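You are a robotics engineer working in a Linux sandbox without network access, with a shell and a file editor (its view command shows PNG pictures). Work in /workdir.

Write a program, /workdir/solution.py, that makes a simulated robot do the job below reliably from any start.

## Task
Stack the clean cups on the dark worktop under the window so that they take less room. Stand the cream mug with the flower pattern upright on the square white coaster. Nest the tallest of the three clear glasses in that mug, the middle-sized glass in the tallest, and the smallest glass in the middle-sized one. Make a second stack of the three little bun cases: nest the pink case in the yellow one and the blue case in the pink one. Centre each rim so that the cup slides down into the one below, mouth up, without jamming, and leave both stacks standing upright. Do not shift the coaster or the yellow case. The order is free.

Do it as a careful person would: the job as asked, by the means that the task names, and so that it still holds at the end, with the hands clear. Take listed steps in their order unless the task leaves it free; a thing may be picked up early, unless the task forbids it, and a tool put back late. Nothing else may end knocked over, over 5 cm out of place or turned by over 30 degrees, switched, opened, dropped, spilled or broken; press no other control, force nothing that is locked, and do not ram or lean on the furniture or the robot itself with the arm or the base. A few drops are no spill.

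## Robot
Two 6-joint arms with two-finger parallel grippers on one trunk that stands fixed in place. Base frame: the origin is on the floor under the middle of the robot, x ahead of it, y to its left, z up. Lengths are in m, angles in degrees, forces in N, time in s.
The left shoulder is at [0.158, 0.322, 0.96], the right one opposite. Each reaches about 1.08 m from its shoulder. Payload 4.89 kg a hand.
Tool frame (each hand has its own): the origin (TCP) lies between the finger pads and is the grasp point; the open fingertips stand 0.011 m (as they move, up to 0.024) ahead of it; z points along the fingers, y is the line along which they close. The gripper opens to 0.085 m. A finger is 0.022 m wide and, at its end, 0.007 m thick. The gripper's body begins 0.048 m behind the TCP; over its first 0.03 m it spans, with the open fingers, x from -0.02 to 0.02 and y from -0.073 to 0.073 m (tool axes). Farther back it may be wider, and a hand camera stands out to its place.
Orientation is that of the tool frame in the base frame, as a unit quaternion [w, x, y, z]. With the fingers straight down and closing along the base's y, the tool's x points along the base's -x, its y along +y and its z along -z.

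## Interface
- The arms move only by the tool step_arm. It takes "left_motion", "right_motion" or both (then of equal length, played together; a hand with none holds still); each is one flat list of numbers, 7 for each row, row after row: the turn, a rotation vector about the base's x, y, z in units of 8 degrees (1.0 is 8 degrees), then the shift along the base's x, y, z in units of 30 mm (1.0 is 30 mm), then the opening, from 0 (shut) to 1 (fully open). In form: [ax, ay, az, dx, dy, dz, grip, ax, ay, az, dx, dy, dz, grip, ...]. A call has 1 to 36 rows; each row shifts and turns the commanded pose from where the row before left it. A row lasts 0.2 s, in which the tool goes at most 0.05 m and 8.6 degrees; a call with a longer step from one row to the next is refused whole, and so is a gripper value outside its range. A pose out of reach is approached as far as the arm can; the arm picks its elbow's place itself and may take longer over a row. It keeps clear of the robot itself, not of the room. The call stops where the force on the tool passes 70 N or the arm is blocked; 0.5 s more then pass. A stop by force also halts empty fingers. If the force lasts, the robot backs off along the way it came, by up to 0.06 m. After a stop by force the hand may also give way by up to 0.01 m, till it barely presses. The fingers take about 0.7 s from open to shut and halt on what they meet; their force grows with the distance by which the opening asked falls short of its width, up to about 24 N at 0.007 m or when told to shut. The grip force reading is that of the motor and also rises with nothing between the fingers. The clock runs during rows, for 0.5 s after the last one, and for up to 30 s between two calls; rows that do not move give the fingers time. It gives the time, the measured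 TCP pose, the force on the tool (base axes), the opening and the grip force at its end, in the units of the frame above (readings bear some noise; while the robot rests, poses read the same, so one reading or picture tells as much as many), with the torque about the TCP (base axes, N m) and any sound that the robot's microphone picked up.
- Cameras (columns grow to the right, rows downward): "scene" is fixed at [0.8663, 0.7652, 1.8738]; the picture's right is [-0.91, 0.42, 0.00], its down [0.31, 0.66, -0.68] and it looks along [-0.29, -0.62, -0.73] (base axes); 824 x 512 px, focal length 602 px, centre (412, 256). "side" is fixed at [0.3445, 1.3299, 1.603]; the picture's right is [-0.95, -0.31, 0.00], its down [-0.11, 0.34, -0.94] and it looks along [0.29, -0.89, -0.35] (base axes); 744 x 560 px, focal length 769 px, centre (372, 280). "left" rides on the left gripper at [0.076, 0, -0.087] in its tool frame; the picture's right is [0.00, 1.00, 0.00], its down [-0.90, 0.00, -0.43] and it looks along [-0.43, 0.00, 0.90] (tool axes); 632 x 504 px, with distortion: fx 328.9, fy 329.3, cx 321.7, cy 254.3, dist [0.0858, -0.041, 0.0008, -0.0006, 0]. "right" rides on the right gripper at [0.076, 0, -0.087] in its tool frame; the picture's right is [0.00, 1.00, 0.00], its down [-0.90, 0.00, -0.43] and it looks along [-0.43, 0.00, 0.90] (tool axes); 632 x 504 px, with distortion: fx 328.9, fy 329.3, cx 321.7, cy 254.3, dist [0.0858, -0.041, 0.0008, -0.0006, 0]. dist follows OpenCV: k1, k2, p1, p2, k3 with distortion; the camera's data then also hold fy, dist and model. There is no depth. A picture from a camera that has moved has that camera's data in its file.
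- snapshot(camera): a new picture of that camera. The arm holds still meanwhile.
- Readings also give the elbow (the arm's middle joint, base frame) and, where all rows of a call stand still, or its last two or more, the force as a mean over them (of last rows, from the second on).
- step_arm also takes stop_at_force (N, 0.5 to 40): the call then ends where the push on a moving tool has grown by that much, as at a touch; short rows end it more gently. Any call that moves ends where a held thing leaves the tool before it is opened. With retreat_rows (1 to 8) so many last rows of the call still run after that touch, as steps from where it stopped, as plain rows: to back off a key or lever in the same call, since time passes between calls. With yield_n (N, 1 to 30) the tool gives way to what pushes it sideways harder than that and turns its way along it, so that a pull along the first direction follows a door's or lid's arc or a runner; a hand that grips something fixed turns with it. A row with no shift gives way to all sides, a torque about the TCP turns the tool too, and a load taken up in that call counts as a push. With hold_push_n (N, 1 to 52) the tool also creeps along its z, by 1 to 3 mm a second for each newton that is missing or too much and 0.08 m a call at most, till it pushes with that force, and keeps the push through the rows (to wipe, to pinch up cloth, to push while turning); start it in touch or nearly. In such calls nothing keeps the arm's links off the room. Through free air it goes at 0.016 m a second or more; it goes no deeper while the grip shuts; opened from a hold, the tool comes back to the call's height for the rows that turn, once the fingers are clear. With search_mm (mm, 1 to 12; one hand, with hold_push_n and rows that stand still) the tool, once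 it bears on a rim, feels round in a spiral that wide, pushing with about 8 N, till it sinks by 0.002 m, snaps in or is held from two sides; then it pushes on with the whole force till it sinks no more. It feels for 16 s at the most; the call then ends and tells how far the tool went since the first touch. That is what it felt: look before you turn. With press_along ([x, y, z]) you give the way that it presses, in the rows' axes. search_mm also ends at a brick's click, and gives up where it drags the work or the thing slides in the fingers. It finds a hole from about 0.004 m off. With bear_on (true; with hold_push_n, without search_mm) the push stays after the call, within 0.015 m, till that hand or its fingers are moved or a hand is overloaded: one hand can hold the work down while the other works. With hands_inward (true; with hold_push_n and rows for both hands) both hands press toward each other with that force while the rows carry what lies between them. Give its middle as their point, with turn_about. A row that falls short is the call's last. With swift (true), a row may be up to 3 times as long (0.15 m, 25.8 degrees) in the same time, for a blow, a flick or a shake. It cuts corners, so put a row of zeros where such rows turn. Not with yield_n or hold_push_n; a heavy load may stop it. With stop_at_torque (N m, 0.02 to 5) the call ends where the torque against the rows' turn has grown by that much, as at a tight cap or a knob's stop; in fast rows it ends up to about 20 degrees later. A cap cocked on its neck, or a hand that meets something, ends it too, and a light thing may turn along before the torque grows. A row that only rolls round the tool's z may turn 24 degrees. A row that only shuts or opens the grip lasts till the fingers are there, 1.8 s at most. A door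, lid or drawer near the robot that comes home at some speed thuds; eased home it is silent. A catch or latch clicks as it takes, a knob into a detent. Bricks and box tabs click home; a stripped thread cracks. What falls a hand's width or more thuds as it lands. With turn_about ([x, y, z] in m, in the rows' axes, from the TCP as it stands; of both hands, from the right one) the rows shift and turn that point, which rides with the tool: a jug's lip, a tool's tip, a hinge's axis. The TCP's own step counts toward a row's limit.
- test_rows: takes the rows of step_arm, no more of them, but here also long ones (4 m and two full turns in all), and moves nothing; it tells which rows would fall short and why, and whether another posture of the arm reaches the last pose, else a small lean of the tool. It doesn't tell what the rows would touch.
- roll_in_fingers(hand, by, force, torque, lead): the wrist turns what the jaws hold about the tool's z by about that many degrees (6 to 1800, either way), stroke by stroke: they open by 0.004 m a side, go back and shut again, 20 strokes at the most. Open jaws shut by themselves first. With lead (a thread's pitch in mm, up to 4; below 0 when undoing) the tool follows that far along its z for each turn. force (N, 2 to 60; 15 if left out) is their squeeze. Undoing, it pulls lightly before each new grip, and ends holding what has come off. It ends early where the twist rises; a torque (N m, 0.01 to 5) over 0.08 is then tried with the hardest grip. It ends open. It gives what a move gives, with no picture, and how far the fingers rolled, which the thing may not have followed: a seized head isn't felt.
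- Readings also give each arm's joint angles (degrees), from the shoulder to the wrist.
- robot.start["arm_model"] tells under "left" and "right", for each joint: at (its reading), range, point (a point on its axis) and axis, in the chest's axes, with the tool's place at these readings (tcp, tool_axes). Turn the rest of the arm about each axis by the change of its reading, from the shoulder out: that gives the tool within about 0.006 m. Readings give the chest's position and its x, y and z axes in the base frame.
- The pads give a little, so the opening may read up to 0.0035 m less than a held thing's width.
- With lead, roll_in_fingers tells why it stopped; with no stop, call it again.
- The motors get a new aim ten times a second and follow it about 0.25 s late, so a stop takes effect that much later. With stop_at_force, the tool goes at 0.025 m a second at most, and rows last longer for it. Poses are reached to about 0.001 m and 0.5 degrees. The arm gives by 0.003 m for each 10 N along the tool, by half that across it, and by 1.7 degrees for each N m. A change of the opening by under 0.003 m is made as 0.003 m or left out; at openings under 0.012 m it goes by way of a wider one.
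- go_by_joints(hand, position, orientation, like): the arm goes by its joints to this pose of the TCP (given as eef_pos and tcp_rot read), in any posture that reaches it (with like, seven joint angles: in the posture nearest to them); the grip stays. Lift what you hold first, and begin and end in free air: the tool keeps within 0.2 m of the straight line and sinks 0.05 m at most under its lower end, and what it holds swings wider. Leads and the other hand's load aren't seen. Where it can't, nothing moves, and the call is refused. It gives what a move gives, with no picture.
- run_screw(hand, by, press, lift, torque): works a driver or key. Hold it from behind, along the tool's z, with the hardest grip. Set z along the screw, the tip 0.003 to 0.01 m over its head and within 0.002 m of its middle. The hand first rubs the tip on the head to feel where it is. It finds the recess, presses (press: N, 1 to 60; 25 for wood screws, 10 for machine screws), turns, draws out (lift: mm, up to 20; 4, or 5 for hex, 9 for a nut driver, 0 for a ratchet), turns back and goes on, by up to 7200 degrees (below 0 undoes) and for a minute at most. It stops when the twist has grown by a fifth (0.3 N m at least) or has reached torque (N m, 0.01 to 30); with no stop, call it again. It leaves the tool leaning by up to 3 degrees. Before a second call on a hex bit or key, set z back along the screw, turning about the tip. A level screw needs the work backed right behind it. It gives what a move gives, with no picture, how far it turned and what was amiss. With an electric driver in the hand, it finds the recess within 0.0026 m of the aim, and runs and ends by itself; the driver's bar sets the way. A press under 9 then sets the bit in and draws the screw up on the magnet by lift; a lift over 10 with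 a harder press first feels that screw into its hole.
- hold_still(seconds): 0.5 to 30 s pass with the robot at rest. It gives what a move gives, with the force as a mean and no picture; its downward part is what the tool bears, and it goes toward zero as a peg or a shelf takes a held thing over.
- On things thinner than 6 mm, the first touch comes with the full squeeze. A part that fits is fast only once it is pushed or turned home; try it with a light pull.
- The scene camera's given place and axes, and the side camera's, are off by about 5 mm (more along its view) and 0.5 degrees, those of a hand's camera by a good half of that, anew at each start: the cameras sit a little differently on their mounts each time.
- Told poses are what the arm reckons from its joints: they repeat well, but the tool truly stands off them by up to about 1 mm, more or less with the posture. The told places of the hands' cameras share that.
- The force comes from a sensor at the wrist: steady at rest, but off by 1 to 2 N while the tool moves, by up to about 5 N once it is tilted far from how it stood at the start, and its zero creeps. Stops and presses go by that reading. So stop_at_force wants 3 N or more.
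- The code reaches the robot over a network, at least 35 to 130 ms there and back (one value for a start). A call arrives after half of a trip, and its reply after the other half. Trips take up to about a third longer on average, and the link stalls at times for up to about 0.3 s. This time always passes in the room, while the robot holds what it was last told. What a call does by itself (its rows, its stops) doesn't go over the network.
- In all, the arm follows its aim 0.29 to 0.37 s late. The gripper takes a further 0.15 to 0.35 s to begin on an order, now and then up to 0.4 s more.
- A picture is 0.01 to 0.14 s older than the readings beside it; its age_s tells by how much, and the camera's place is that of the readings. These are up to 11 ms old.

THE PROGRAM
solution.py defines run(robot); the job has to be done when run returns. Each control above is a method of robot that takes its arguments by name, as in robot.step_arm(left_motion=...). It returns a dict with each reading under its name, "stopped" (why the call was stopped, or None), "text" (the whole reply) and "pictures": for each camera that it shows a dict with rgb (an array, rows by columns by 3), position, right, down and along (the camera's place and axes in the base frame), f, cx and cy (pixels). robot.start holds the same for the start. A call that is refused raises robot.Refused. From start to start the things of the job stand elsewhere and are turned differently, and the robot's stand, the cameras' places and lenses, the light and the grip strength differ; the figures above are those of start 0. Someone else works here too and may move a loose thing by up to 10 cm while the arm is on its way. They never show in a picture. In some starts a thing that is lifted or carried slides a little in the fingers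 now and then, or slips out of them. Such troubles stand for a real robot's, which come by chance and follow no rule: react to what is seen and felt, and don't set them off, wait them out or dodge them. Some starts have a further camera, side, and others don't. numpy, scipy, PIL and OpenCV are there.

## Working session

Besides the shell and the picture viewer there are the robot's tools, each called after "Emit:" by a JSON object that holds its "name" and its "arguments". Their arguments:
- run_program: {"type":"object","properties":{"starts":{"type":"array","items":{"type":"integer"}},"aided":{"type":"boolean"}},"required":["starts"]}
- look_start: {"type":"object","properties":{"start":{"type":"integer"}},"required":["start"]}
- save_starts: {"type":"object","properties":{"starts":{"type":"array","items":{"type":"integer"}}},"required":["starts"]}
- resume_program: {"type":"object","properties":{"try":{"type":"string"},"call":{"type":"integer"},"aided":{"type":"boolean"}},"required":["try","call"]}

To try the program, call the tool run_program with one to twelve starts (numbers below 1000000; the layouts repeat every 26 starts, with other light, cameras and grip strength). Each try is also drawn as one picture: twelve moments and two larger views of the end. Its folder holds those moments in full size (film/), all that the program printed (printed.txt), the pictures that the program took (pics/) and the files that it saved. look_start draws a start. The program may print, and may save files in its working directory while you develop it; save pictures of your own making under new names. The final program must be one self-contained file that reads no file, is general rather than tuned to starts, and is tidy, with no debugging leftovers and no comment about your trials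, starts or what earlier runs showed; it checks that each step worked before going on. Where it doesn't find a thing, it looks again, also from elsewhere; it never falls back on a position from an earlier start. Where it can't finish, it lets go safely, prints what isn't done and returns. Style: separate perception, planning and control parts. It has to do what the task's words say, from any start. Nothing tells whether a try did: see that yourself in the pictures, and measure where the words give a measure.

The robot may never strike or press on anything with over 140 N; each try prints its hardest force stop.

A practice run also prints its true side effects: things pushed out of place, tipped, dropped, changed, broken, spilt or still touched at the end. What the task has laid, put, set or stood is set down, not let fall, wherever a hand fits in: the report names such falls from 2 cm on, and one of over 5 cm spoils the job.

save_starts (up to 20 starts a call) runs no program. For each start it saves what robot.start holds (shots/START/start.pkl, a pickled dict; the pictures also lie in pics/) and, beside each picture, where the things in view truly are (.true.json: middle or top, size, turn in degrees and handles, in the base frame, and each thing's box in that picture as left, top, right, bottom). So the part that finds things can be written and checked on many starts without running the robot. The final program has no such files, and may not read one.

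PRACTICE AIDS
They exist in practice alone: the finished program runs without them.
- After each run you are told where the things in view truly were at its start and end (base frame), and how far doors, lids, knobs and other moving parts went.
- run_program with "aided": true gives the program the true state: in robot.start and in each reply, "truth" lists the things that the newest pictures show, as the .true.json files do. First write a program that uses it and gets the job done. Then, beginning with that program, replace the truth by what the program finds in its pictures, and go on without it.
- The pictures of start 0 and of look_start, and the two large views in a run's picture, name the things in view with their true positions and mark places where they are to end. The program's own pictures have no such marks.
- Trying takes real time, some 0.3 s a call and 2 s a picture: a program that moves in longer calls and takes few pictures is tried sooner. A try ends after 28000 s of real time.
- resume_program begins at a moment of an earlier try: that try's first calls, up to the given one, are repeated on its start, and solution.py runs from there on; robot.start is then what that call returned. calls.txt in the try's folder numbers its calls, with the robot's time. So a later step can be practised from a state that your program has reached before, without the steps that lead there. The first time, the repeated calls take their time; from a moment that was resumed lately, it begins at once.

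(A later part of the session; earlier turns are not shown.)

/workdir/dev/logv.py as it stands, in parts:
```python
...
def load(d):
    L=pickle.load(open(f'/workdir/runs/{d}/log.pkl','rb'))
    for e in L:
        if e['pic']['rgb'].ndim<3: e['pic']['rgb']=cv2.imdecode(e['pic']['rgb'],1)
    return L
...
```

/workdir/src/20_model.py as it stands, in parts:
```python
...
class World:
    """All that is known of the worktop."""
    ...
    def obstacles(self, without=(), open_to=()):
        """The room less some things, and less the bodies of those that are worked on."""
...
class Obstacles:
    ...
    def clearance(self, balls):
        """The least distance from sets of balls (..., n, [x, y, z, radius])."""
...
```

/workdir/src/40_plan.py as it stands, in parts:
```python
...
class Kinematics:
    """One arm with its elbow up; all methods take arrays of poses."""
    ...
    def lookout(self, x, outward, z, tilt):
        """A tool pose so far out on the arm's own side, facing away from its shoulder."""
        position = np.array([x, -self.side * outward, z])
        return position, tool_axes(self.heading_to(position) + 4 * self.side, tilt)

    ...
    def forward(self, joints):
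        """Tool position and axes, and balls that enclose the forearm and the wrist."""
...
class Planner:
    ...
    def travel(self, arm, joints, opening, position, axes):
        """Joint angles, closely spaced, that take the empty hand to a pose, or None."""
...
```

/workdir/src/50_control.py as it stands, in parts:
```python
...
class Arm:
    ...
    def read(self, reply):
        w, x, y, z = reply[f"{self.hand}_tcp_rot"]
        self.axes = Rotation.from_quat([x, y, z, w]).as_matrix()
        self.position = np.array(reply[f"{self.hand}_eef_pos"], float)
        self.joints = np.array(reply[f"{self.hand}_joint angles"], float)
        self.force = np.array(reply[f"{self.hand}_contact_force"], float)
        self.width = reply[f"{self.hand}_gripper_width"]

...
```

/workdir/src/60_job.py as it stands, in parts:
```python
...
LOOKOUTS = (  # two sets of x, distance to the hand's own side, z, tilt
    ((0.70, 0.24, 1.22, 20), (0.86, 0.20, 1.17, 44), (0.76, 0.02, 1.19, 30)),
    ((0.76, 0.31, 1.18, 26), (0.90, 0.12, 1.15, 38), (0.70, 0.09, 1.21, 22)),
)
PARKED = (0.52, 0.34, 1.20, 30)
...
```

```bash
cd /workdir && cat src/60_job.py dev/hooks.py dev/build.sh dev/lib.py dev/logv.py
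```

```text
# ======================================================================
# The job
# ======================================================================

STEPS = (  # cup, what it goes in or on, and the step that has to come before
    ("small glass", "middle glass", None),
    ("middle glass", "tall glass", "small glass"),
    ("tall glass", "mug", "middle glass"),
    ("pink case", "yellow case", None),
    ("blue case", "pink case", "pink case"),
    ("mug", "coaster", "tall glass"),
)
LOOKOUTS = (  # two sets of x, distance to the hand's own side, z, tilt
    ((0.70, 0.24, 1.22, 20), (0.86, 0.20, 1.17, 44), (0.76, 0.02, 1.19, 30)),
    ((0.76, 0.31, 1.18, 26), (0.90, 0.12, 1.15, 38), (0.70, 0.09, 1.21, 22)),
)
PARKED = (0.52, 0.34, 1.20, 30)
MOST_SETBACKS = 16
FIRST_LIFT = 0.012
JAM_HEIGHT, JAM_TWIST = 0.009, 13.0  # the small glass can catch so high; this turn frees it


class Job:
    def __init__(self, robot):
        self.arms = {hand: Arm(robot, hand) for hand in ("left", "right")}
        self.world = World()
        self.planner = Planner(self.world, [arm.kinematics for arm in self.arms.values()])
        self.arm = None  # the one that is out over the worktop
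        self.surveys = 0

    @property
    def open_steps(self):
        return [step for step in STEPS if self.world[step[0]].support is not self.world[step[1]]]

    def work(self):
        setbacks, unsure = 0, True
        while self.open_steps and setbacks < MOST_SETBACKS:
            try:
                if unsure:
                    self.survey()
                unsure = False
                plan = self.next_transfer()
                if plan is None:
                    return
                self.transfer(plan)
            except Setback as setback:
                print(f"Looking again: {setback}.")
                setbacks += 1
                unsure = True

    def next_transfer(self):
        """The first step that can be done as things stand, else a move that prepares one."""
        waiting = {step[0] for step in self.open_steps}
        ready = [(self.world[cup], self.world[support]) for cup, support, before in self.open_steps
                 if before not in waiting or self.world[before].xy is None]
        ready = [(cup, support) for cup, support in ready if cup.xy is not None and support.xy is not None]
        for way in (self.planner.transfer, self.planner.detour):
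            for cup, support in ready:
                plan = way(cup, support)
                if plan:
                    return plan
        return None

    def finish(self):
        try:
            self.use(None)
        except Setback as setback:
            print(f"The hand is not back at its resting place: {setback}.")
        for cup, support, _ in self.open_steps:
            print(f"Not done: the {cup} is not {'on' if support == 'coaster' else 'in'} the {support}.")

    # -- getting about and looking

    def use(self, hand):
        """Work with this hand from now on, and send the other one home."""
        if self.arm is not None and self.arm.hand != hand:
            self.go(*self.arm.kinematics.lookout(*PARKED))
        self.arm = self.arms.get(hand)

    def go(self, position, axes):
        arm = self.arm
        path = self.planner.travel(arm.kinematics, arm.joints, arm.opening, position, axes)
        if path is None:
            raise Setback(f"there is no free way for the {arm.hand} arm")
        arm.opening = FULL_OPENING
        arm.follow(path)

    def survey(self):
        """Find all things anew; if one is missing, look once more from elsewhere."""
        for _ in LOOKOUTS:
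            lookouts = LOOKOUTS[self.surveys % len(LOOKOUTS)]
            self.surveys += 1
            views = []
            for hand in sorted(self.arms, key=lambda hand: self.arms[hand] is not self.arm):
                self.use(hand)
                own = []
                for lookout in lookouts:
                    self.go(*self.arm.kinematics.lookout(*lookout))
                    own.append(self.arm.look())
                self.arm.calibrate(own)
                views += own
            if self.world.bowl is None:
                self.world.bowl = find_bowl(views)
            if self.world.bowl is not None:
                sightings = search(views, self.world)
                for thing in self.world.standing:
                    seen = sightings.get(thing)
                    thing.put(seen and seen.xy)
                    thing.yaw = seen.yaw if seen else 0.0
                if all(thing.xy is not None for thing in self.world.standing):
                    return

    def measure(self, thing, tolerance):
        """Take a thing's place from a close look; tell how far that is from the known one."""
        seen = locate(self.arm.look(), thing.face, thing.face.mouth)
        if seen is None or gap(seen.xy, thing.xy) > tolerance:
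            raise Setback(f"the {thing.name} is not where it was")
        shift = gap(seen.xy, thing.xy)
        thing.root.put(seen.xy)
        return shift

    def look_down_on(self, plan):
        """Bring the empty hand over the place where the cup is to go."""
        mouth = at_height(plan.goal, plan.grip.lowest(plan.support) + HOVER)
        self.go(*plan.grip.pose(mouth, plan.place_heading))

    def rise(self):
        self.arm.shift(HOVER * UP)

    # -- moving one cup

    def transfer(self, plan):
        self.use(plan.arm.hand)
        if plan.support is not None:
            self.look_down_on(plan)
            self.measure(plan.support, 0.010)
        self.reach_for(plan)
        try:
            self.lift(plan)
            self.deliver(plan)
        except Setback:
            self.let_go_safely(plan)
            raise
        self.arm.set_opening(plan.grip.wide)
        plan.cup.put(plan.goal, plan.support)
        if plan.cup.name == "small glass" and plan.support is not None:
            self.free_jam(plan)
        self.rise()
        if not self.arrived(plan):
            plan.cup.put(plan.goal)
            raise Setback(f"the {plan.cup.name} is not to be seen where it was put")

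    def reach_for(self, plan):
        """Bring the open fingers down on both sides of the cup's rim."""
        arm, cup, grip = self.arm, plan.cup, plan.grip
        self.go(*grip.pose(cup.mouth + HOVER * UP, plan.pick_heading))
        self.measure(cup, 0.010)
        arm.opening = grip.wide
        try:
            for height in (0.020, 0.0):
                if arm.glide([grip.pose(cup.mouth + height * UP, plan.pick_heading)], touch=5.0):
                    raise Setback(f"the fingers met something beside the {cup.name}")
                self.measure(cup, 0.004)
        except Setback:
            self.rise()
            raise

    def lift(self, plan):
        arm, cup, grip = self.arm, plan.cup, plan.grip
        arm.set_opening(grip.squeeze)
        if abs(arm.width - grip.closed) > 0.004:
            raise Setback(f"the fingers did not close on the {cup.name}")
        arm.shift(FIRST_LIFT * UP, pace=0.008)
        self.check_hold(plan)

    def check_hold(self, plan):
        """See that the cup is in the fingers, and note just where."""
        arm, cup, grip = self.arm, plan.cup, plan.grip
        mouth = arm.position + arm.axes @ grip.mouth
        seen = locate(arm.look(), cup, mouth, 0.010, grip.closed / cup.shape.width)
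        if seen is None or abs(arm.width - grip.closed) > 0.004 or cup.shape.kind == "case" and seen.rise < -0.009:
            raise Setback(f"the {cup.name} is not in the fingers")
        grip.mouth = (at_height(seen.xy, mouth[2]) - arm.position) @ arm.axes

    def deliver(self, plan):
        """Carry the cup over and lower it until it is seated or the fingers meet the rim below."""
        arm, cup, grip = self.arm, plan.cup, plan.grip
        path = self.planner.carry(plan, arm.position + arm.axes @ grip.mouth, plan.pick_heading)
        if path is None:
            raise Setback(f"there is no free way for the {cup.name}")
        arm.glide([grip.pose(*waypoint) for waypoint in path])
        self.check_hold(plan)
        arm.glide([grip.pose(at_height(plan.goal, path[-1][0][2]), plan.place_heading)])
        above = self.lower(grip, at_height(plan.goal, grip.lowest(plan.support)), plan.place_heading)
        if above > grip.depth or above < -0.003 and cup.shape.kind != "case":
            raise Setback(f"the {cup.name} did not come to rest where it should")
        cup.yaw += plan.place_heading - plan.pick_heading

    def lower(self, grip, mouth, heading):
        """Sink until a touch; tell how far above the expected height that came."""
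        arm = self.arm
        if not arm.glide([grip.pose(mouth + 0.006 * UP, heading)], touch=4.5, rest=0):
            arm.glide([grip.pose(mouth - 0.004 * UP, heading)], touch=3.0, pace=0.002)
        return (arm.position + arm.axes @ grip.mouth - mouth)[2]

    def free_jam(self, plan):
        """Feel for a rim that stands proud; ease that glass up, turn it and let it slide again."""
        arm, cup, heading = self.arm, plan.cup, plan.place_heading
        grip = Grip(cup.shape, plan.grip.tilt, JAM_HEIGHT - 0.0025)
        caught = cup.mouth + JAM_HEIGHT * UP
        twist = JAM_TWIST if heading < arm.kinematics.heading_to(cup.xy) else -JAM_TWIST
        for _ in range(3):
            arm.glide([grip.pose(caught, heading)])
            arm.set_opening(grip.squeeze)
            if arm.width < grip.closed - 0.004:
                break
            heading, twist = heading + twist, -twist
            arm.shift(0.006 * UP, pace=0.004)
            arm.glide([grip.pose(caught + 0.006 * UP, heading)])
            arm.set_opening(grip.wide)
        arm.opening = grip.wide

    def arrived(self, plan):
        """From above, is the cup centred where it was to go, and at the right depth?"""
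        cup = plan.cup
        level = WORKTOP if plan.support is None else plan.support.foot + plan.support.shape.seat
        mouth = at_height(plan.goal, level + cup.shape.height)
        seen = locate(self.arm.look(), cup, mouth, 0.010)
        if seen is None or gap(seen.xy, mouth) > 0.007 or cup.shape.kind == "case" and abs(seen.rise) > 0.009:
            return False
        cup.put(plan.goal, plan.support)
        return True

    def let_go_safely(self, plan):
        """After a setback with the fingers shut: put the cup back, or see where it went."""
        arm, cup, grip = self.arm, plan.cup, plan.grip
        if self.still_holds(plan):
            self.put_back(plan)
        arm.set_opening(grip.wide)
        self.rise()
        if plan.support is not None and gap(arm.position, plan.goal) < 0.05:
            self.look_down_on(plan)
            self.arrived(plan)

    def still_holds(self, plan):
        try:
            self.check_hold(plan)
        except Setback:
            return False
        return True

    def put_back(self, plan):
        arm, cup, grip = self.arm, plan.cup, plan.grip
        mouth = arm.position + arm.axes @ grip.mouth
        if gap(mouth, cup.xy) > 0.010:
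            height = max(mouth[2], plan.entry)
            arm.shift((height - mouth[2]) * UP)
            path = self.planner.carry(plan, cup.mouth + FIRST_LIFT * UP, plan.pick_heading) or []
            arm.glide([grip.pose(at_height(point, max(point[2], height)), heading) for point, heading in path[::-1]])
        self.lower(grip, cup.mouth, plan.pick_heading)


def run(robot):
    job = Job(robot)
    job.work()
    job.finish()


# ---- development only
import pickle,time
LOG=[]; TAG=['']; SEEN={}
class Tap:
    def __init__(s,r): s.r=r; s.start=r.start; s.Refused=r.Refused; s.t=0; s.n=0
    def __getattr__(s,k):
        def f(**a):
            rep=getattr(s.r,k)(**a); s.n+=1; s.t=rep.get('time',s.t); s.last=rep
            if rep.get('stopped') and 'as much as was asked' not in rep['stopped']: print(f'  [{s.n}] STOP {TAG[0]}',rep['stopped'][:200])
            for l in rep['text'].split('\n'):
                if any(w in l for w in('sound','heard','thud','click')): print(f'  [{s.n}] {TAG[0]}',l[:120])
            for o in rep.get('truth',[]):
                if 'tilt' in o and o['tilt']>4 and SEEN.get(o['name'])!=o['tilt']//5: SEEN[o['name']]=o['tilt']//5; print(f'  [{s.n}] TILT',TAG[0],o['name'],o['centre'],o['tilt'])
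            return rep
        return f
def wrap(cls,name):
    f=getattr(cls,name)
    def g(self,*a,**k):
        old=TAG[0]; TAG[0]=name+':'+(a[0].cup.name if a and hasattr(a[0],'cup') else getattr(a[0],'name','') if a else '')
        try: return f(self,*a,**k)
        finally: TAG[0]=old
    setattr(cls,name,g)
for n in('survey','transfer','reach_for','lift','deliver','free_jam','arrived','let_go_safely','put_back'): wrap(Job,n)
_look=Arm.look
def look(s):
    v=_look(s); r=s.robot.last; p=dict(r['pictures'][s.hand]); p['rgb']=cv2.imencode('.png',p['rgb'])[1]
    LOG.append(dict(tag=TAG[0],call=s.robot.n,t=s.robot.t,hand=s.hand,pic=p,pos=s.position,axes=s.axes,width=s.width,joints=s.joints,force=s.force,err=s.mount_error,truth=r.get('truth',[]),found=[],
        belief={n:(None if t.xy is None else t.xy.copy(),t.level,t.yaw) for n,t in JOB.world.things.items()},bowl=JOB.world.bowl))
    return v
Arm.look=look
_locate=locate
def locate(view,thing,mouth,*a):
    s=_locate(view,thing,mouth,*a); LOG[-1]['found'].append((thing.name,mouth,a,s and vars(s))); return s
_lower=Job.lower
def lower(s,grip,mouth,h):
    a=_lower(s,grip,mouth,h); LOG[-1].setdefault('above',[]).append(a)
    if abs(a)>.0025: print(f'  [{s.arm.robot.n}] above',TAG[0],round(a*1000,1))
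    return a
Job.lower=lower
_so=Arm.set_opening
def so(s,o):
    _so(s,o)
    if TAG[0].startswith('free_jam') and o<.045 and s.width>.0457: print('  jam',s.width)
Arm.set_opening=so
def run(robot):
    global JOB
    JOB=Job(Tap(robot))
    try: JOB.work(); JOB.finish()
    finally: pickle.dump(LOG,open('log.pkl','wb'))
cd /workdir; cat src/*.py > solution.py; [ "$1" = dev ] && cat dev/hooks.py >> solution.py; python -c "import ast;ast.parse(open('solution.py').read())"; wc -l solution.py
import sys,pickle,time; sys.path.insert(0,'/workdir/dev')
from logv import load,mont
for f in ['10_head','20_model','30_see','40_plan','50_control']:
    exec(compile(open(f'/workdir/src/{f}.py').read(),f'/workdir/src/{f}.py','exec'))
np.set_printoptions(precision=4,suppress=True,linewidth=200)
def view(e,err=np.zeros(3)): return View(e['pic'],e['pos'],e['axes'],e['width'],err)
TN={'mug':'flowered mug','coaster':'coaster','tall glass':'tumbler','middle glass':'juice glass','small glass':'sherry glass'}
def true(e,name):
    for o in e['truth']:
        if o['name']==TN.get(name) and 'centre' in o:
            xy=np.array(o['centre'][:2])
            if name=='mug': xy=xy-.0192*bearing(o['yaw'])[:2]
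            return at_height(xy,o['centre'][2]+SHAPES[name].height/2),o['yaw']
    return None,None
def plot(xs,curves,lo,hi,title='',w=800,h=220):
    im=np.full((h,w,3),255,np.uint8); X=lambda x:((x-xs[0])/(xs[-1]-xs[0])*(w-1)).astype(int)
    for x in np.arange(np.ceil(xs[0]),xs[-1]):
        u=int(X(np.array(x))); cv2.line(im,(u,0),(u,h),(225,)*3)
        if x%2==0: cv2.putText(im,str(int(x)),(u-8,h-4),0,.4,(0,0,0))
    rs=np.random.RandomState(1)
    for c in curves: cv2.polylines(im,[np.stack([X(xs),((hi-c)/(hi-lo)*h).astype(int)],-1).astype(np.int32)],False,tuple(int(v) for v in rs.randint(0,200,3)),1,cv2.LINE_AA)
    cv2.putText(im,title,(5,15),0,.5,(0,0,255)); return im
import sys,pickle,cv2,numpy as np
sys.path.insert(0,'/workdir/dev')
from mont import mont
def load(d):
    L=pickle.load(open(f'/workdir/runs/{d}/log.pkl','rb'))
    for e in L:
        if e['pic']['rgb'].ndim<3: e['pic']['rgb']=cv2.imdecode(e['pic']['rgb'],1)
    return L
if __name__=='__main__':
    L=load(sys.argv[1])
    if len(sys.argv)==2:
        print([(i,e['tag']) for i,e in enumerate(L)])
    else:
        ims=[]
        for i in eval(sys.argv[2]):
            e=L[i]; im=e['pic']['rgb'][:,:,::-1].copy(); cv2.putText(im,f"{i} {e['tag']}",(8,24),0,.7,(0,0,255),2); ims.append(im)
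        cv2.imwrite('dev/z.jpg',mont(ims,int(sys.argv[3]) if len(sys.argv)>3 else 3),[1,90])
```

```bash
cd /workdir && cat dev/q.py dev/tplan.py dev/truth.py; ls shots/0 shots/0/pics 2>/dev/null; nproc; free -g
```

```text
exec(open('dev/lib.py').read()); exec(open('src/60_job.py').read())
# clearance of the first survey, flown blind, against the true kitchen
for s in range(26):
    d=pickle.load(open(f'shots/{s}/start.pkl','rb')); out=[]
    for h in('left','right'):
        k=Kinematics(d,h); W=World(); P=Planner(W,[k]); worst=[]
        for S in LOOKOUTS:
            q=np.array(d[h+'_joint angles']); paths=[]
            for lo in list(S)+[PARKED]+list(S[:1]):
                p=P.travel(k,q,.085,*k.lookout(*lo)); paths.append(p); q=p[-1]
            for b in((1.058,-.126),(1.058,-.076)):
                W2=World(); W2.bowl=np.array(b); worst.append(round(float(k.clearance(np.vstack(paths),.085,W2.obstacles()).min()),3))
        out.append((h,worst,[len(p) for p in paths]))
    if s<6 or min(min(o[1]) for o in out)<.02: print(s,out)
import sys,pickle,time,glob; sys.path.insert(0,'/workdir/dev')
exec(''.join(open(f).read() for f in ['src/10_head.py','src/20_model.py','src/40_plan.py']))
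from truth import layout
np.set_printoptions(precision=3,suppress=True,linewidth=200)
d=pickle.load(open('shots/0/start.pkl','rb'))
arms=[Kinematics(d,h) for h in ('left','right')]
for a in arms:
    q=np.array(d[a.hand+'_joint angles']); p,R,_=a.forward(q); print(p,d[a.hand+'_eef_pos'],a.inverse(p,R))
    q=q+[5,10,0,-20,40,-20,100]; p,R,_=a.forward(q); print(q,a.inverse(p,R))
NM={'mug':'mug','coaster':'coaster','tall':'tall glass','mid':'middle glass','small':'small glass','yellow':'yellow case','pink':'pink case','blue':'blue case'}
def mkworld(s):
    L=layout(s); w=World()
    for k,n in NM.items(): w[n].xy=L[k]
    w['mug'].yaw=L['mugyaw']
    xs=[L[k][0] for k in NM]
    e={0:.685,1:.635,2:.635,3:.685,4:.735,5:.685,6:.735,7:.685,8:.685,9:.635,10:.635,11:.735,12:.735,13:.685,14:.635,15:.685,16:.735,17:.685,18:.685,19:.635,20:.735,21:.685,22:.685,23:.635,24:.635,25:.685}[s]
    w.bowl=np.array([e+.43,-.13]); return w
STEPS=[('small glass','middle glass'),('middle glass','tall glass'),('tall glass','mug'),('pink case','yellow case'),('blue case','pink case'),('mug','coaster')]
if __name__=='__main__':
  for s in range(26):
    w=mkworld(s); P=Planner(w,arms); out=[]; t=time.time()
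    for a,b in STEPS:
        pl=P.transfer(w[a],w[b])
        if pl:
            path=P.carry(pl,w[a].mouth,pl.pick_heading)
            out.append(f"{pl.arm.hand[0].upper()}{pl.grip.tilt} {pl.pick_heading-pl.arm.heading_to(w[a].xy):+3.0f} {pl.place_heading-pl.arm.heading_to(w[b].xy):+3.0f} c{pl.cost:4.1f} h{100*(path[-1][0][2]-w[a].mouth[2]):2.0f}")
            w[a].yaw+=pl.place_heading-pl.pick_heading
        else: out.append('      NONE           ')
        w[a].put(w[b].xy,w[b])
    print(f'{s:2d}',' | '.join(out),f'{time.time()-t:.1f}')
import json,glob,numpy as np,os,pickle
def layout(s):
    s=s%26
    T=[]
    for f in glob.glob(f'/workdir/shots/{s}/pics/*.true.json'): T+=json.load(open(f))['things']
    L={}
    for o in T:
        n=o['name']
        if n=='flowered mug':
            a=np.radians(o['yaw']); L['mug']=np.array(o['centre'][:2])-0.0192*np.array([np.cos(a),np.sin(a)]); L['mugyaw']=o['yaw']
        if n=='coaster' and 'centre' in o: L['coaster']=np.array(o['centre'][:2]); L['cyaw']=o['yaw']
        for k,m in (('tall','tumbler'),('mid','juice glass'),('small','sherry glass')):
            if n==m and 'centre' in o: L[k]=np.array(o['centre'][:2])
        if n.startswith('microwave start'): L['mw']=o['centre']
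    T=json.load(open(f'/workdir/shots/{s}/pics/000_scene.true.json'))['things']
    b=[o for o in T if o['name']=='bun case' and 'centre' in o]
    t=[o for o in T if o['name']=='bun case' and 'top' in o]
    L['pink']=np.array(b[0]['centre'][:2]);L['blue']=np.array(b[1]['centre'][:2]); L['yellow']=np.array(t[0]['top'][:2])
    return L
if __name__=='__main__':
    names=set()
    for s in range(26):
        L=layout(s)
        def r(k):
            p=L[k]; dl=np.hypot(p[0]-.06,p[1]-.42); dr=np.hypot(p[0]-.06,p[1]+.42)
            return f"{k[:3]} {p[0]:.2f},{p[1]:+.2f} {'L' if dl<dr else 'R'}{min(dl,dr):.2f}"
        ks=['mug','coaster','tall','mid','small','yellow','pink','blue']
        md=min((np.linalg.norm(L[a]-L[b]),a,b) for a in ks for b in ks if a<b)
        print(f'{s:2d}',' | '.join(r(k) for k in ks),L.get('mw',[0,0])[:2],f'{md[0]:.3f}',md[1][:3],md[2][:3])
        for f in glob.glob(f'/workdir/shots/{s}/pics/*.true.json'): names|={o['name'] for o in json.load(open(f))['things']}
    print(names)
shots/0:
pics
start.pkl

shots/0/pics:
000_left.json
000_left.png
000_left.true.json
000_right.json
000_right.png
000_right.true.json
000_scene.json
000_scene.png
000_scene.true.json
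000_side.json
000_side.png
000_side.true.json
2
               total        used        free      shared  buff/cache   available
Mem:               3           0           3           0           0           3
Swap:              0           0           0
```

```bash
cd /workdir && python dev/truth.py | cut -c1-260
```

```text
 0 mug 0.84,+0.25 L0.80 | coa 0.89,+0.03 L0.92 | tal 0.77,+0.07 L0.79 | mid 0.81,-0.10 R0.81 | sma 0.79,-0.23 R0.76 | yel 0.79,-0.37 R0.73 | pin 0.93,-0.32 R0.87 | blu 0.92,-0.16 R0.89 [0.774, -0.482] 0.123 mid sma
 1 mug 0.88,+0.23 L0.84 | coa 0.95,+0.07 L0.96 | tal 0.79,+0.07 L0.81 | mid 0.90,-0.05 R0.92 | sma 0.81,-0.22 R0.77 | yel 0.69,-0.28 R0.65 | pin 0.93,-0.31 R0.87 | blu 0.76,-0.13 R0.75 [0, 0] 0.106 blu sma
 2 mug 0.87,+0.22 L0.83 | coa 0.71,-0.14 R0.70 | tal 0.74,+0.09 L0.76 | mid 0.72,+0.20 L0.70 | sma 0.86,-0.16 R0.85 | yel 0.76,-0.28 R0.71 | pin 0.92,-0.35 R0.87 | blu 0.71,-0.01 R0.76 [0, 0] 0.109 blu tal
 3 mug 1.04,+0.14 L1.02 | coa 0.92,-0.04 R0.94 | tal 0.81,+0.23 L0.77 | mid 0.81,-0.02 R0.85 | sma 0.79,-0.14 R0.78 | yel 0.75,-0.33 R0.69 | pin 0.89,-0.34 R0.84 | blu 0.93,-0.16 R0.90 [0.774, -0.482] 0.109 coa mid
 4 mug 1.00,+0.15 L0.98 | coa 0.82,+0.08 L0.83 | tal 0.86,+0.22 L0.83 | mid 0.88,-0.09 R0.88 | sma 0.76,-0.25 R0.72 | yel 0.84,-0.35 R0.78 | pin 0.94,-0.24 R0.90 | blu 1.03,-0.36 R0.97 [0, 0] 0.127 sma yel
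 5 mug 0.94,+0.21 L0.91 | coa 0.89,-0.09 R0.89 | tal 0.74,+0.13 L0.74 | mid 0.73,+0.01 L0.78 | sma 0.77,-0.15 R0.76 | yel 0.74,-0.36 R0.68 | pin 0.97,-0.31 R0.91 | blu 0.85,-0.27 R0.81 [0.774, -0.482] 0.116 blu pin
 6 mug 1.04,+0.34 L0.98 | coa 0.97,-0.07 R0.98 | tal 0.78,+0.18 L0.76 | mid 0.82,+0.08 L0.83 | sma 0.89,-0.16 R0.87 | yel 0.91,-0.38 R0.86 | pin 0.98,-0.21 R0.95 | blu 1.06,-0.33 R1.00 [0, 0] 0.102 pin sma
 7 mug 0.83,+0.09 L0.84 | coa 1.04,+0.14 L1.01 | tal 0.74,+0.27 L0.69 | mid 0.87,-0.01 R0.91 | sma 0.79,-0.11 R0.79 | yel 0.78,-0.37 R0.72 | pin 0.89,-0.36 R0.83 | blu 0.81,-0.25 R0.77 [0, 0] 0.107 pin yel
 8 mug 0.90,+0.37 L0.84 | coa 0.93,+0.12 L0.92 | tal 0.73,+0.11 L0.74 | mid 0.79,-0.21 R0.76 | sma 0.85,-0.11 R0.85 | yel 0.90,-0.32 R0.85 | pin 0.87,-0.23 R0.84 | blu 0.92,-0.14 R0.90 [0, 0] 0.078 blu sma
 9 mug 0.94,+0.30 L0.89 | coa 0.84,+0.00 L0.89 | tal 0.76,+0.14 L0.76 | mid 0.72,+0.01 L0.77 | sma 0.78,-0.14 R0.77 | yel 0.80,-0.38 R0.74 | pin 0.95,-0.33 R0.89 | blu 0.68,-0.19 R0.66 [0.724, -0.482] 0.105 blu sma
10 mug 0.89,+0.21 L0.86 | coa 0.86,-0.08 R0.87 | tal 0.69,+0.10 L0.71 | mid 0.72,-0.00 R0.78 | sma 0.69,-0.12 R0.70 | yel 0.82,-0.38 R0.76 | pin 0.72,-0.34 R0.67 | blu 0.89,-0.25 R0.85 [0, 0] 0.103 mid tal
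11 mug 0.99,+0.31 L0.94 | coa 0.94,-0.03 R0.97 | tal 0.77,+0.05 L0.80 | mid 0.79,-0.06 R0.81 | sma 0.88,-0.19 R0.85 | yel 0.85,-0.37 R0.80 | pin 0.99,-0.38 R0.93 | blu 0.98,-0.14 R0.96 [0, 0] 0.108 mid tal
12 mug 0.86,+0.32 L0.80 | coa 0.97,+0.01 L1.00 | tal 0.78,-0.01 R0.83 | mid 0.86,-0.04 R0.89 | sma 0.79,-0.18 R0.77 | yel 0.86,-0.34 R0.80 | pin 0.97,-0.24 R0.93 | blu 0.97,-0.14 R0.95 [0, 0] 0.094 mid tal
13 mug 0.94,+0.26 L0.89 | coa 0.98,+0.08 L0.98 | tal 0.77,+0.18 L0.75 | mid 0.78,-0.02 R0.83 | sma 0.77,-0.26 R0.73 | yel 0.79,-0.37 R0.74 | pin 0.94,-0.27 R0.89 | blu 0.91,-0.17 R0.88 [0.774, -0.482] 0.103 blu pin
14 mug 0.85,+0.31 L0.79 | coa 0.74,+0.02 L0.79 | tal 0.77,+0.15 L0.76 | mid 0.67,-0.09 R0.69 | sma 0.79,-0.20 R0.76 | yel 0.72,-0.33 R0.67 | pin 0.86,-0.29 R0.81 | blu 0.89,-0.17 R0.86 [0, 0] 0.098 blu sma
15 mug 1.05,+0.14 L1.03 | coa 0.90,-0.01 R0.94 | tal 0.81,+0.27 L0.77 | mid 0.78,+0.12 L0.78 | sma 0.72,-0.18 R0.70 | yel 0.73,-0.26 R0.69 | pin 0.86,-0.33 R0.80 | blu 0.93,-0.17 R0.91 [0, 0] 0.079 sma yel
16 mug 0.84,+0.15 L0.83 | coa 0.89,-0.06 R0.91 | tal 0.99,+0.13 L0.98 | mid 0.79,-0.10 R0.80 | sma 0.89,-0.22 R0.85 | yel 0.81,-0.32 R0.76 | pin 1.01,-0.40 R0.95 | blu 1.01,+0.01 L1.04 [0, 0] 0.109 coa mid
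17 mug 0.99,+0.13 L0.97 | coa 0.90,+0.00 L0.94 | tal 0.81,+0.21 L0.78 | mid 0.71,-0.07 R0.74 | sma 0.81,-0.21 R0.78 | yel 0.83,-0.36 R0.78 | pin 0.92,-0.25 R0.88 | blu 0.94,-0.12 R0.93 [0, 0] 0.119 pin sma
18 mug 1.02,+0.11 L1.01 | coa 0.89,-0.01 R0.93 | tal 0.73,+0.06 L0.76 | mid 0.74,-0.04 R0.78 | sma 0.86,-0.21 R0.83 | yel 0.79,-0.36 R0.73 | pin 0.92,-0.34 R0.86 | blu 0.92,-0.14 R0.90 [0.774, -0.482] 0.093 blu sma
19 mug 0.95,+0.16 L0.93 | coa 0.87,+0.01 L0.91 | tal 0.75,+0.19 L0.73 | mid 0.86,+0.13 L0.85 | sma 0.74,+0.02 L0.79 | yel 0.78,-0.35 R0.72 | pin 0.82,-0.23 R0.78 | blu 0.79,-0.10 R0.80 [0.724, -0.482] 0.091 mid mug
20 mug 0.90,+0.20 L0.87 | coa 1.05,+0.11 L1.04 | tal 0.86,-0.02 R0.89 | mid 0.96,-0.03 R0.98 | sma 0.88,-0.21 R0.85 | yel 0.83,-0.32 R0.78 | pin 1.01,-0.41 R0.95 | blu 0.80,-0.19 R0.77 [0, 0] 0.091 blu sma
21 mug 0.82,+0.14 L0.80 | coa 1.04,+0.06 L1.05 | tal 0.81,+0.32 L0.76 | mid 0.80,-0.07 R0.82 | sma 0.80,+0.00 L0.85 | yel 0.81,-0.38 R0.75 | pin 0.96,-0.33 R0.91 | blu 0.89,-0.18 R0.87 [0, 0] 0.077 mid sma
22 mug 1.03,+0.24 L0.99 | coa 0.82,+0.14 L0.81 | tal 0.77,+0.26 L0.72 | mid 0.82,+0.00 L0.87 | sma 0.72,-0.20 R0.70 | yel 0.82,-0.37 R0.76 | pin 0.94,-0.30 R0.89 | blu 0.74,-0.11 R0.74 [0, 0] 0.093 blu sma
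23 mug 0.95,+0.29 L0.90 | coa 0.80,+0.09 L0.81 | tal 0.94,+0.11 L0.93 | mid 0.75,-0.02 R0.80 | sma 0.75,-0.17 R0.74 | yel 0.70,-0.38 R0.64 | pin 0.93,-0.37 R0.87 | blu 0.84,-0.21 R0.81 [0, 0] 0.104 blu sma
24 mug 0.92,+0.23 L0.88 | coa 0.85,+0.02 L0.89 | tal 0.67,+0.27 L0.63 | mid 0.67,-0.09 R0.69 | sma 0.79,-0.21 R0.76 | yel 0.68,-0.36 R0.62 | pin 0.84,-0.39 R0.78 | blu 0.88,-0.12 R0.87 [0, 0] 0.131 blu sma
25 mug 1.01,+0.27 L0.96 | coa 0.88,-0.03 R0.91 | tal 0.77,+0.30 L0.72 | mid 0.77,+0.17 L0.75 | sma 0.76,-0.20 R0.74 | yel 0.81,-0.39 R0.76 | pin 0.92,-0.34 R0.86 | blu 0.91,-0.20 R0.87 [0, 0] 0.113 pin yel
{'bun case', 'flowered mug', 'microwave stop button', 'microwave time dial', 'juice glass', 'tumbler', 'microwave start button', 'sherry glass', 'sill mug', 'coaster'}
```

```bash
cd /workdir && sed -i 's/((0.70, 0.24, 1.22, 20), (0.86, 0.20, 1.17, 44)/((0.70, 0.20, 1.21, 20), (0.86, 0.19, 1.16, 44)/; s/((0.76, 0.31, 1.18, 26)/((0.76, 0.26, 1.15, 30)/' src/60_job.py && sed -i 's/if s<6 or/if s<2 or/' dev/q.py && python dev/q.py
```

```text
0 [('left', [0.234, 0.23, 0.2, 0.174], [24, 8, 9, 14, 11]), ('right', [0.041, 0.004, 0.033, -0.006], [24, 8, 9, 14, 11])]
1 [('left', [0.234, 0.23, 0.2, 0.174], [24, 8, 9, 14, 11]), ('right', [0.041, 0.004, 0.033, -0.006], [24, 8, 9, 14, 11])]
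2 [('left', [0.234, 0.23, 0.2, 0.174], [24, 8, 9, 14, 11]), ('right', [0.041, 0.004, 0.033, -0.006], [24, 8, 9, 14, 11])]
3 [('left', [0.234, 0.23, 0.2, 0.174], [24, 8, 9, 14, 11]), ('right', [0.041, 0.004, 0.033, -0.006], [24, 8, 9, 14, 11])]
4 [('left', [0.234, 0.23, 0.2, 0.174], [24, 8, 9, 14, 11]), ('right', [0.041, 0.004, 0.033, -0.006], [24, 8, 9, 14, 11])]
5 [('left', [0.234, 0.23, 0.2, 0.174], [24, 8, 9, 14, 11]), ('right', [0.041, 0.004, 0.033, -0.006], [24, 8, 9, 14, 11])]
6 [('left', [0.234, 0.23, 0.2, 0.174], [25, 8, 9, 14, 11]), ('right', [0.041, 0.004, 0.033, -0.006], [24, 8, 9, 14, 11])]
7 [('left', [0.234, 0.23, 0.2, 0.174], [24, 8, 9, 14, 11]), ('right', [0.041, 0.004, 0.033, -0.006], [24, 8, 9, 14, 11])]
8 [('left', [0.234, 0.23, 0.2, 0.174], [24, 8, 9, 14, 11]), ('right', [0.041, 0.004, 0.033, -0.006], [24, 8, 9, 14, 11])]
9 [('left', [0.234, 0.23, 0.2, 0.174], [25, 8, 9, 14, 11]), ('right', [0.041, 0.004, 0.033, -0.006], [24, 8, 9, 14, 11])]
10 [('left', [0.234, 0.23, 0.2, 0.174], [24, 8, 9, 14, 11]), ('right', [0.041, 0.004, 0.033, -0.006], [24, 8, 9, 14, 11])]
11 [('left', [0.234, 0.23, 0.2, 0.174], [24, 8, 9, 14, 11]), ('right', [0.041, 0.004, 0.033, -0.006], [24, 8, 9, 14, 11])]
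12 [('left', [0.234, 0.23, 0.2, 0.174], [24, 8, 9, 14, 11]), ('right', [0.041, 0.004, 0.033, -0.006], [24, 8, 9, 14, 11])]
13 [('left', [0.234, 0.23, 0.2, 0.174], [24, 8, 9, 14, 11]), ('right', [0.041, 0.004, 0.033, -0.006], [24, 8, 9, 14, 11])]
14 [('left', [0.234, 0.23, 0.2, 0.174], [24, 8, 9, 14, 11]), ('right', [0.041, 0.004, 0.033, -0.006], [24, 8, 9, 14, 11])]
15 [('left', [0.234, 0.23, 0.2, 0.174], [24, 8, 9, 14, 11]), ('right', [0.041, 0.004, 0.033, -0.006], [24, 8, 9, 14, 11])]
16 [('left', [0.234, 0.23, 0.2, 0.174], [24, 8, 9, 14, 11]), ('right', [0.041, 0.004, 0.033, -0.006], [24, 8, 9, 14, 11])]
17 [('left', [0.234, 0.23, 0.2, 0.174], [24, 8, 9, 14, 11]), ('right', [0.041, 0.004, 0.033, -0.006], [24, 8, 9, 14, 11])]
18 [('left', [0.234, 0.23, 0.2, 0.174], [24, 8, 9, 14, 11]), ('right', [0.041, 0.004, 0.033, -0.006], [24, 8, 9, 14, 11])]
19 [('left', [0.234, 0.23, 0.2, 0.174], [24, 8, 9, 14, 11]), ('right', [0.041, 0.004, 0.033, -0.006], [24, 8, 9, 14, 11])]
20 [('left', [0.234, 0.23, 0.2, 0.174], [24, 8, 9, 14, 11]), ('right', [0.041, 0.004, 0.033, -0.006], [24, 8, 9, 14, 11])]
21 [('left', [0.234, 0.23, 0.2, 0.174], [24, 8, 9, 14, 11]), ('right', [0.041, 0.004, 0.033, -0.006], [24, 8, 9, 14, 11])]
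22 [('left', [0.234, 0.23, 0.2, 0.174], [26, 8, 9, 14, 11]), ('right', [0.041, 0.004, 0.033, -0.006], [24, 8, 9, 14, 11])]
23 [('left', [0.234, 0.23, 0.2, 0.174], [24, 8, 9, 14, 11]), ('right', [0.041, 0.004, 0.033, -0.006], [24, 8, 9, 14, 11])]
24 [('left', [0.234, 0.23, 0.2, 0.174], [24, 8, 9, 14, 11]), ('right', [0.041, 0.004, 0.033, -0.006], [24, 8, 9, 14, 11])]
25 [('left', [0.234, 0.23, 0.2, 0.174], [26, 8, 9, 14, 11]), ('right', [0.041, 0.004, 0.033, -0.006], [24, 8, 9, 14, 11])]
```

```bash
cd /workdir && cat > dev/q2.py <<'E'
exec(open('dev/lib.py').read()); exec(open('src/60_job.py').read())
d=pickle.load(open(f'shots/1/start.pkl','rb')); h='right'
k=Kinematics(d,h); W=World(); P=Planner(W,[k])
W2=World(); W2.bowl=np.array((1.058,-.126)); O=W2.obstacles()
for S in LOOKOUTS:
    q=np.array(d[h+'_joint angles'])
    for lo in list(S)+[PARKED]+list(S[:1]):
        p=P.travel(k,q,.085,*k.lookout(*lo)); q=p[-1]
        c=[k.clearance(p,.085,Obstacles(np.zeros((0,4)),O.boxes[i:i+1])) for i in range(len(O.boxes))]
        print(lo,[f'{x.min():.3f}@{x.argmin()}/{len(p)}' for x in c],k.forward(q)[2][0,:3])
E
python dev/q2.py
```

```text
(0.7, 0.2, 1.21, 20) ['0.285@22/23', '0.335@22/23', '0.103@22/23', '0.150@22/23', '0.123@22/23'] [ 0.5438 -0.3895  1.4046]
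(0.86, 0.19, 1.16, 44) ['0.234@7/8', '0.209@7/8', '0.041@7/8', '0.051@7/8', '0.051@6/8'] [ 0.6377 -0.4008  1.2662]
(0.76, 0.02, 1.19, 30) ['0.234@0/8', '0.209@0/8', '0.041@0/8', '0.051@0/8', '0.053@0/8'] [ 0.6216 -0.2558  1.351 ]
(0.52, 0.34, 1.2, 30) ['0.265@0/18', '0.291@16/18', '0.121@5/18', '0.148@13/18', '0.124@3/18'] [ 0.2794 -0.4915  1.3642]
(0.7, 0.2, 1.21, 20) ['0.285@9/10', '0.287@2/10', '0.103@9/10', '0.139@4/10', '0.116@6/10'] [ 0.5438 -0.3895  1.4046]
(0.76, 0.26, 1.15, 30) ['0.225@23/24', '0.240@23/24', '0.070@23/24', '0.093@23/24', '0.106@23/24'] [ 0.5543 -0.4428  1.3114]
(0.9, 0.12, 1.15, 38) ['0.224@7/8', '0.230@3/8', '0.035@3/8', '0.055@3/8', '0.033@4/8'] [ 0.7065 -0.339   1.2805]
(0.7, 0.09, 1.21, 22) ['0.224@0/9', '0.258@0/9', '0.091@0/9', '0.099@0/9', '0.061@0/9'] [ 0.5693 -0.3046  1.3983]
(0.52, 0.34, 1.2, 30) ['0.285@0/14', '0.292@13/14', '0.135@2/14', '0.155@9/14', '0.139@7/14'] [ 0.2794 -0.4915  1.3642]
(0.76, 0.26, 1.15, 30) ['0.225@10/11', '0.240@10/11', '0.070@10/11', '0.093@10/11', '0.092@7/11'] [ 0.5543 -0.4428  1.3114]
```

```bash
cd /workdir && sed -i 's/((0.70, 0.20, 1.21, 20), (0.86, 0.19, 1.16, 44)/((0.70, 0.22, 1.21, 20), (0.85, 0.15, 1.16, 44)/; s/(0.90, 0.12, 1.15, 38)/(0.88, 0.08, 1.15, 38)/' src/60_job.py && python dev/q2.py | cut -c1-110 && sh dev/build.sh dev
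```

```text
(0.7, 0.22, 1.21, 20) ['0.285@22/23', '0.329@22/23', '0.100@22/23', '0.147@22/23', '0.125@22/23'] [ 0.5381 -0.
(0.85, 0.15, 1.16, 44) ['0.234@7/8', '0.234@7/8', '0.061@6/8', '0.077@7/8', '0.061@6/8'] [ 0.6385 -0.3715  1.2
(0.76, 0.02, 1.19, 30) ['0.234@0/7', '0.234@0/7', '0.067@0/7', '0.077@0/7', '0.066@0/7'] [ 0.6216 -0.2558  1.3
(0.52, 0.34, 1.2, 30) ['0.265@0/18', '0.291@16/18', '0.121@5/18', '0.148@13/18', '0.124@3/18'] [ 0.2794 -0.491
(0.7, 0.22, 1.21, 20) ['0.285@9/10', '0.285@3/10', '0.100@9/10', '0.135@4/10', '0.108@6/10'] [ 0.5381 -0.4049 
(0.76, 0.26, 1.15, 30) ['0.225@23/24', '0.240@23/24', '0.070@23/24', '0.093@23/24', '0.106@23/24'] [ 0.5543 -0
(0.88, 0.08, 1.15, 38) ['0.224@8/9', '0.236@2/9', '0.045@3/9', '0.065@3/9', '0.047@4/9'] [ 0.6975 -0.3083  1.2
(0.7, 0.09, 1.21, 22) ['0.224@0/8', '0.287@0/8', '0.121@0/8', '0.130@0/8', '0.088@1/8'] [ 0.5693 -0.3046  1.39
(0.52, 0.34, 1.2, 30) ['0.285@0/14', '0.292@13/14', '0.135@2/14', '0.155@9/14', '0.139@7/14'] [ 0.2794 -0.4915
(0.76, 0.26, 1.15, 30) ['0.225@10/11', '0.240@10/11', '0.070@10/11', '0.093@10/11', '0.092@7/11'] [ 0.5543 -0.
1214 solution.py
```

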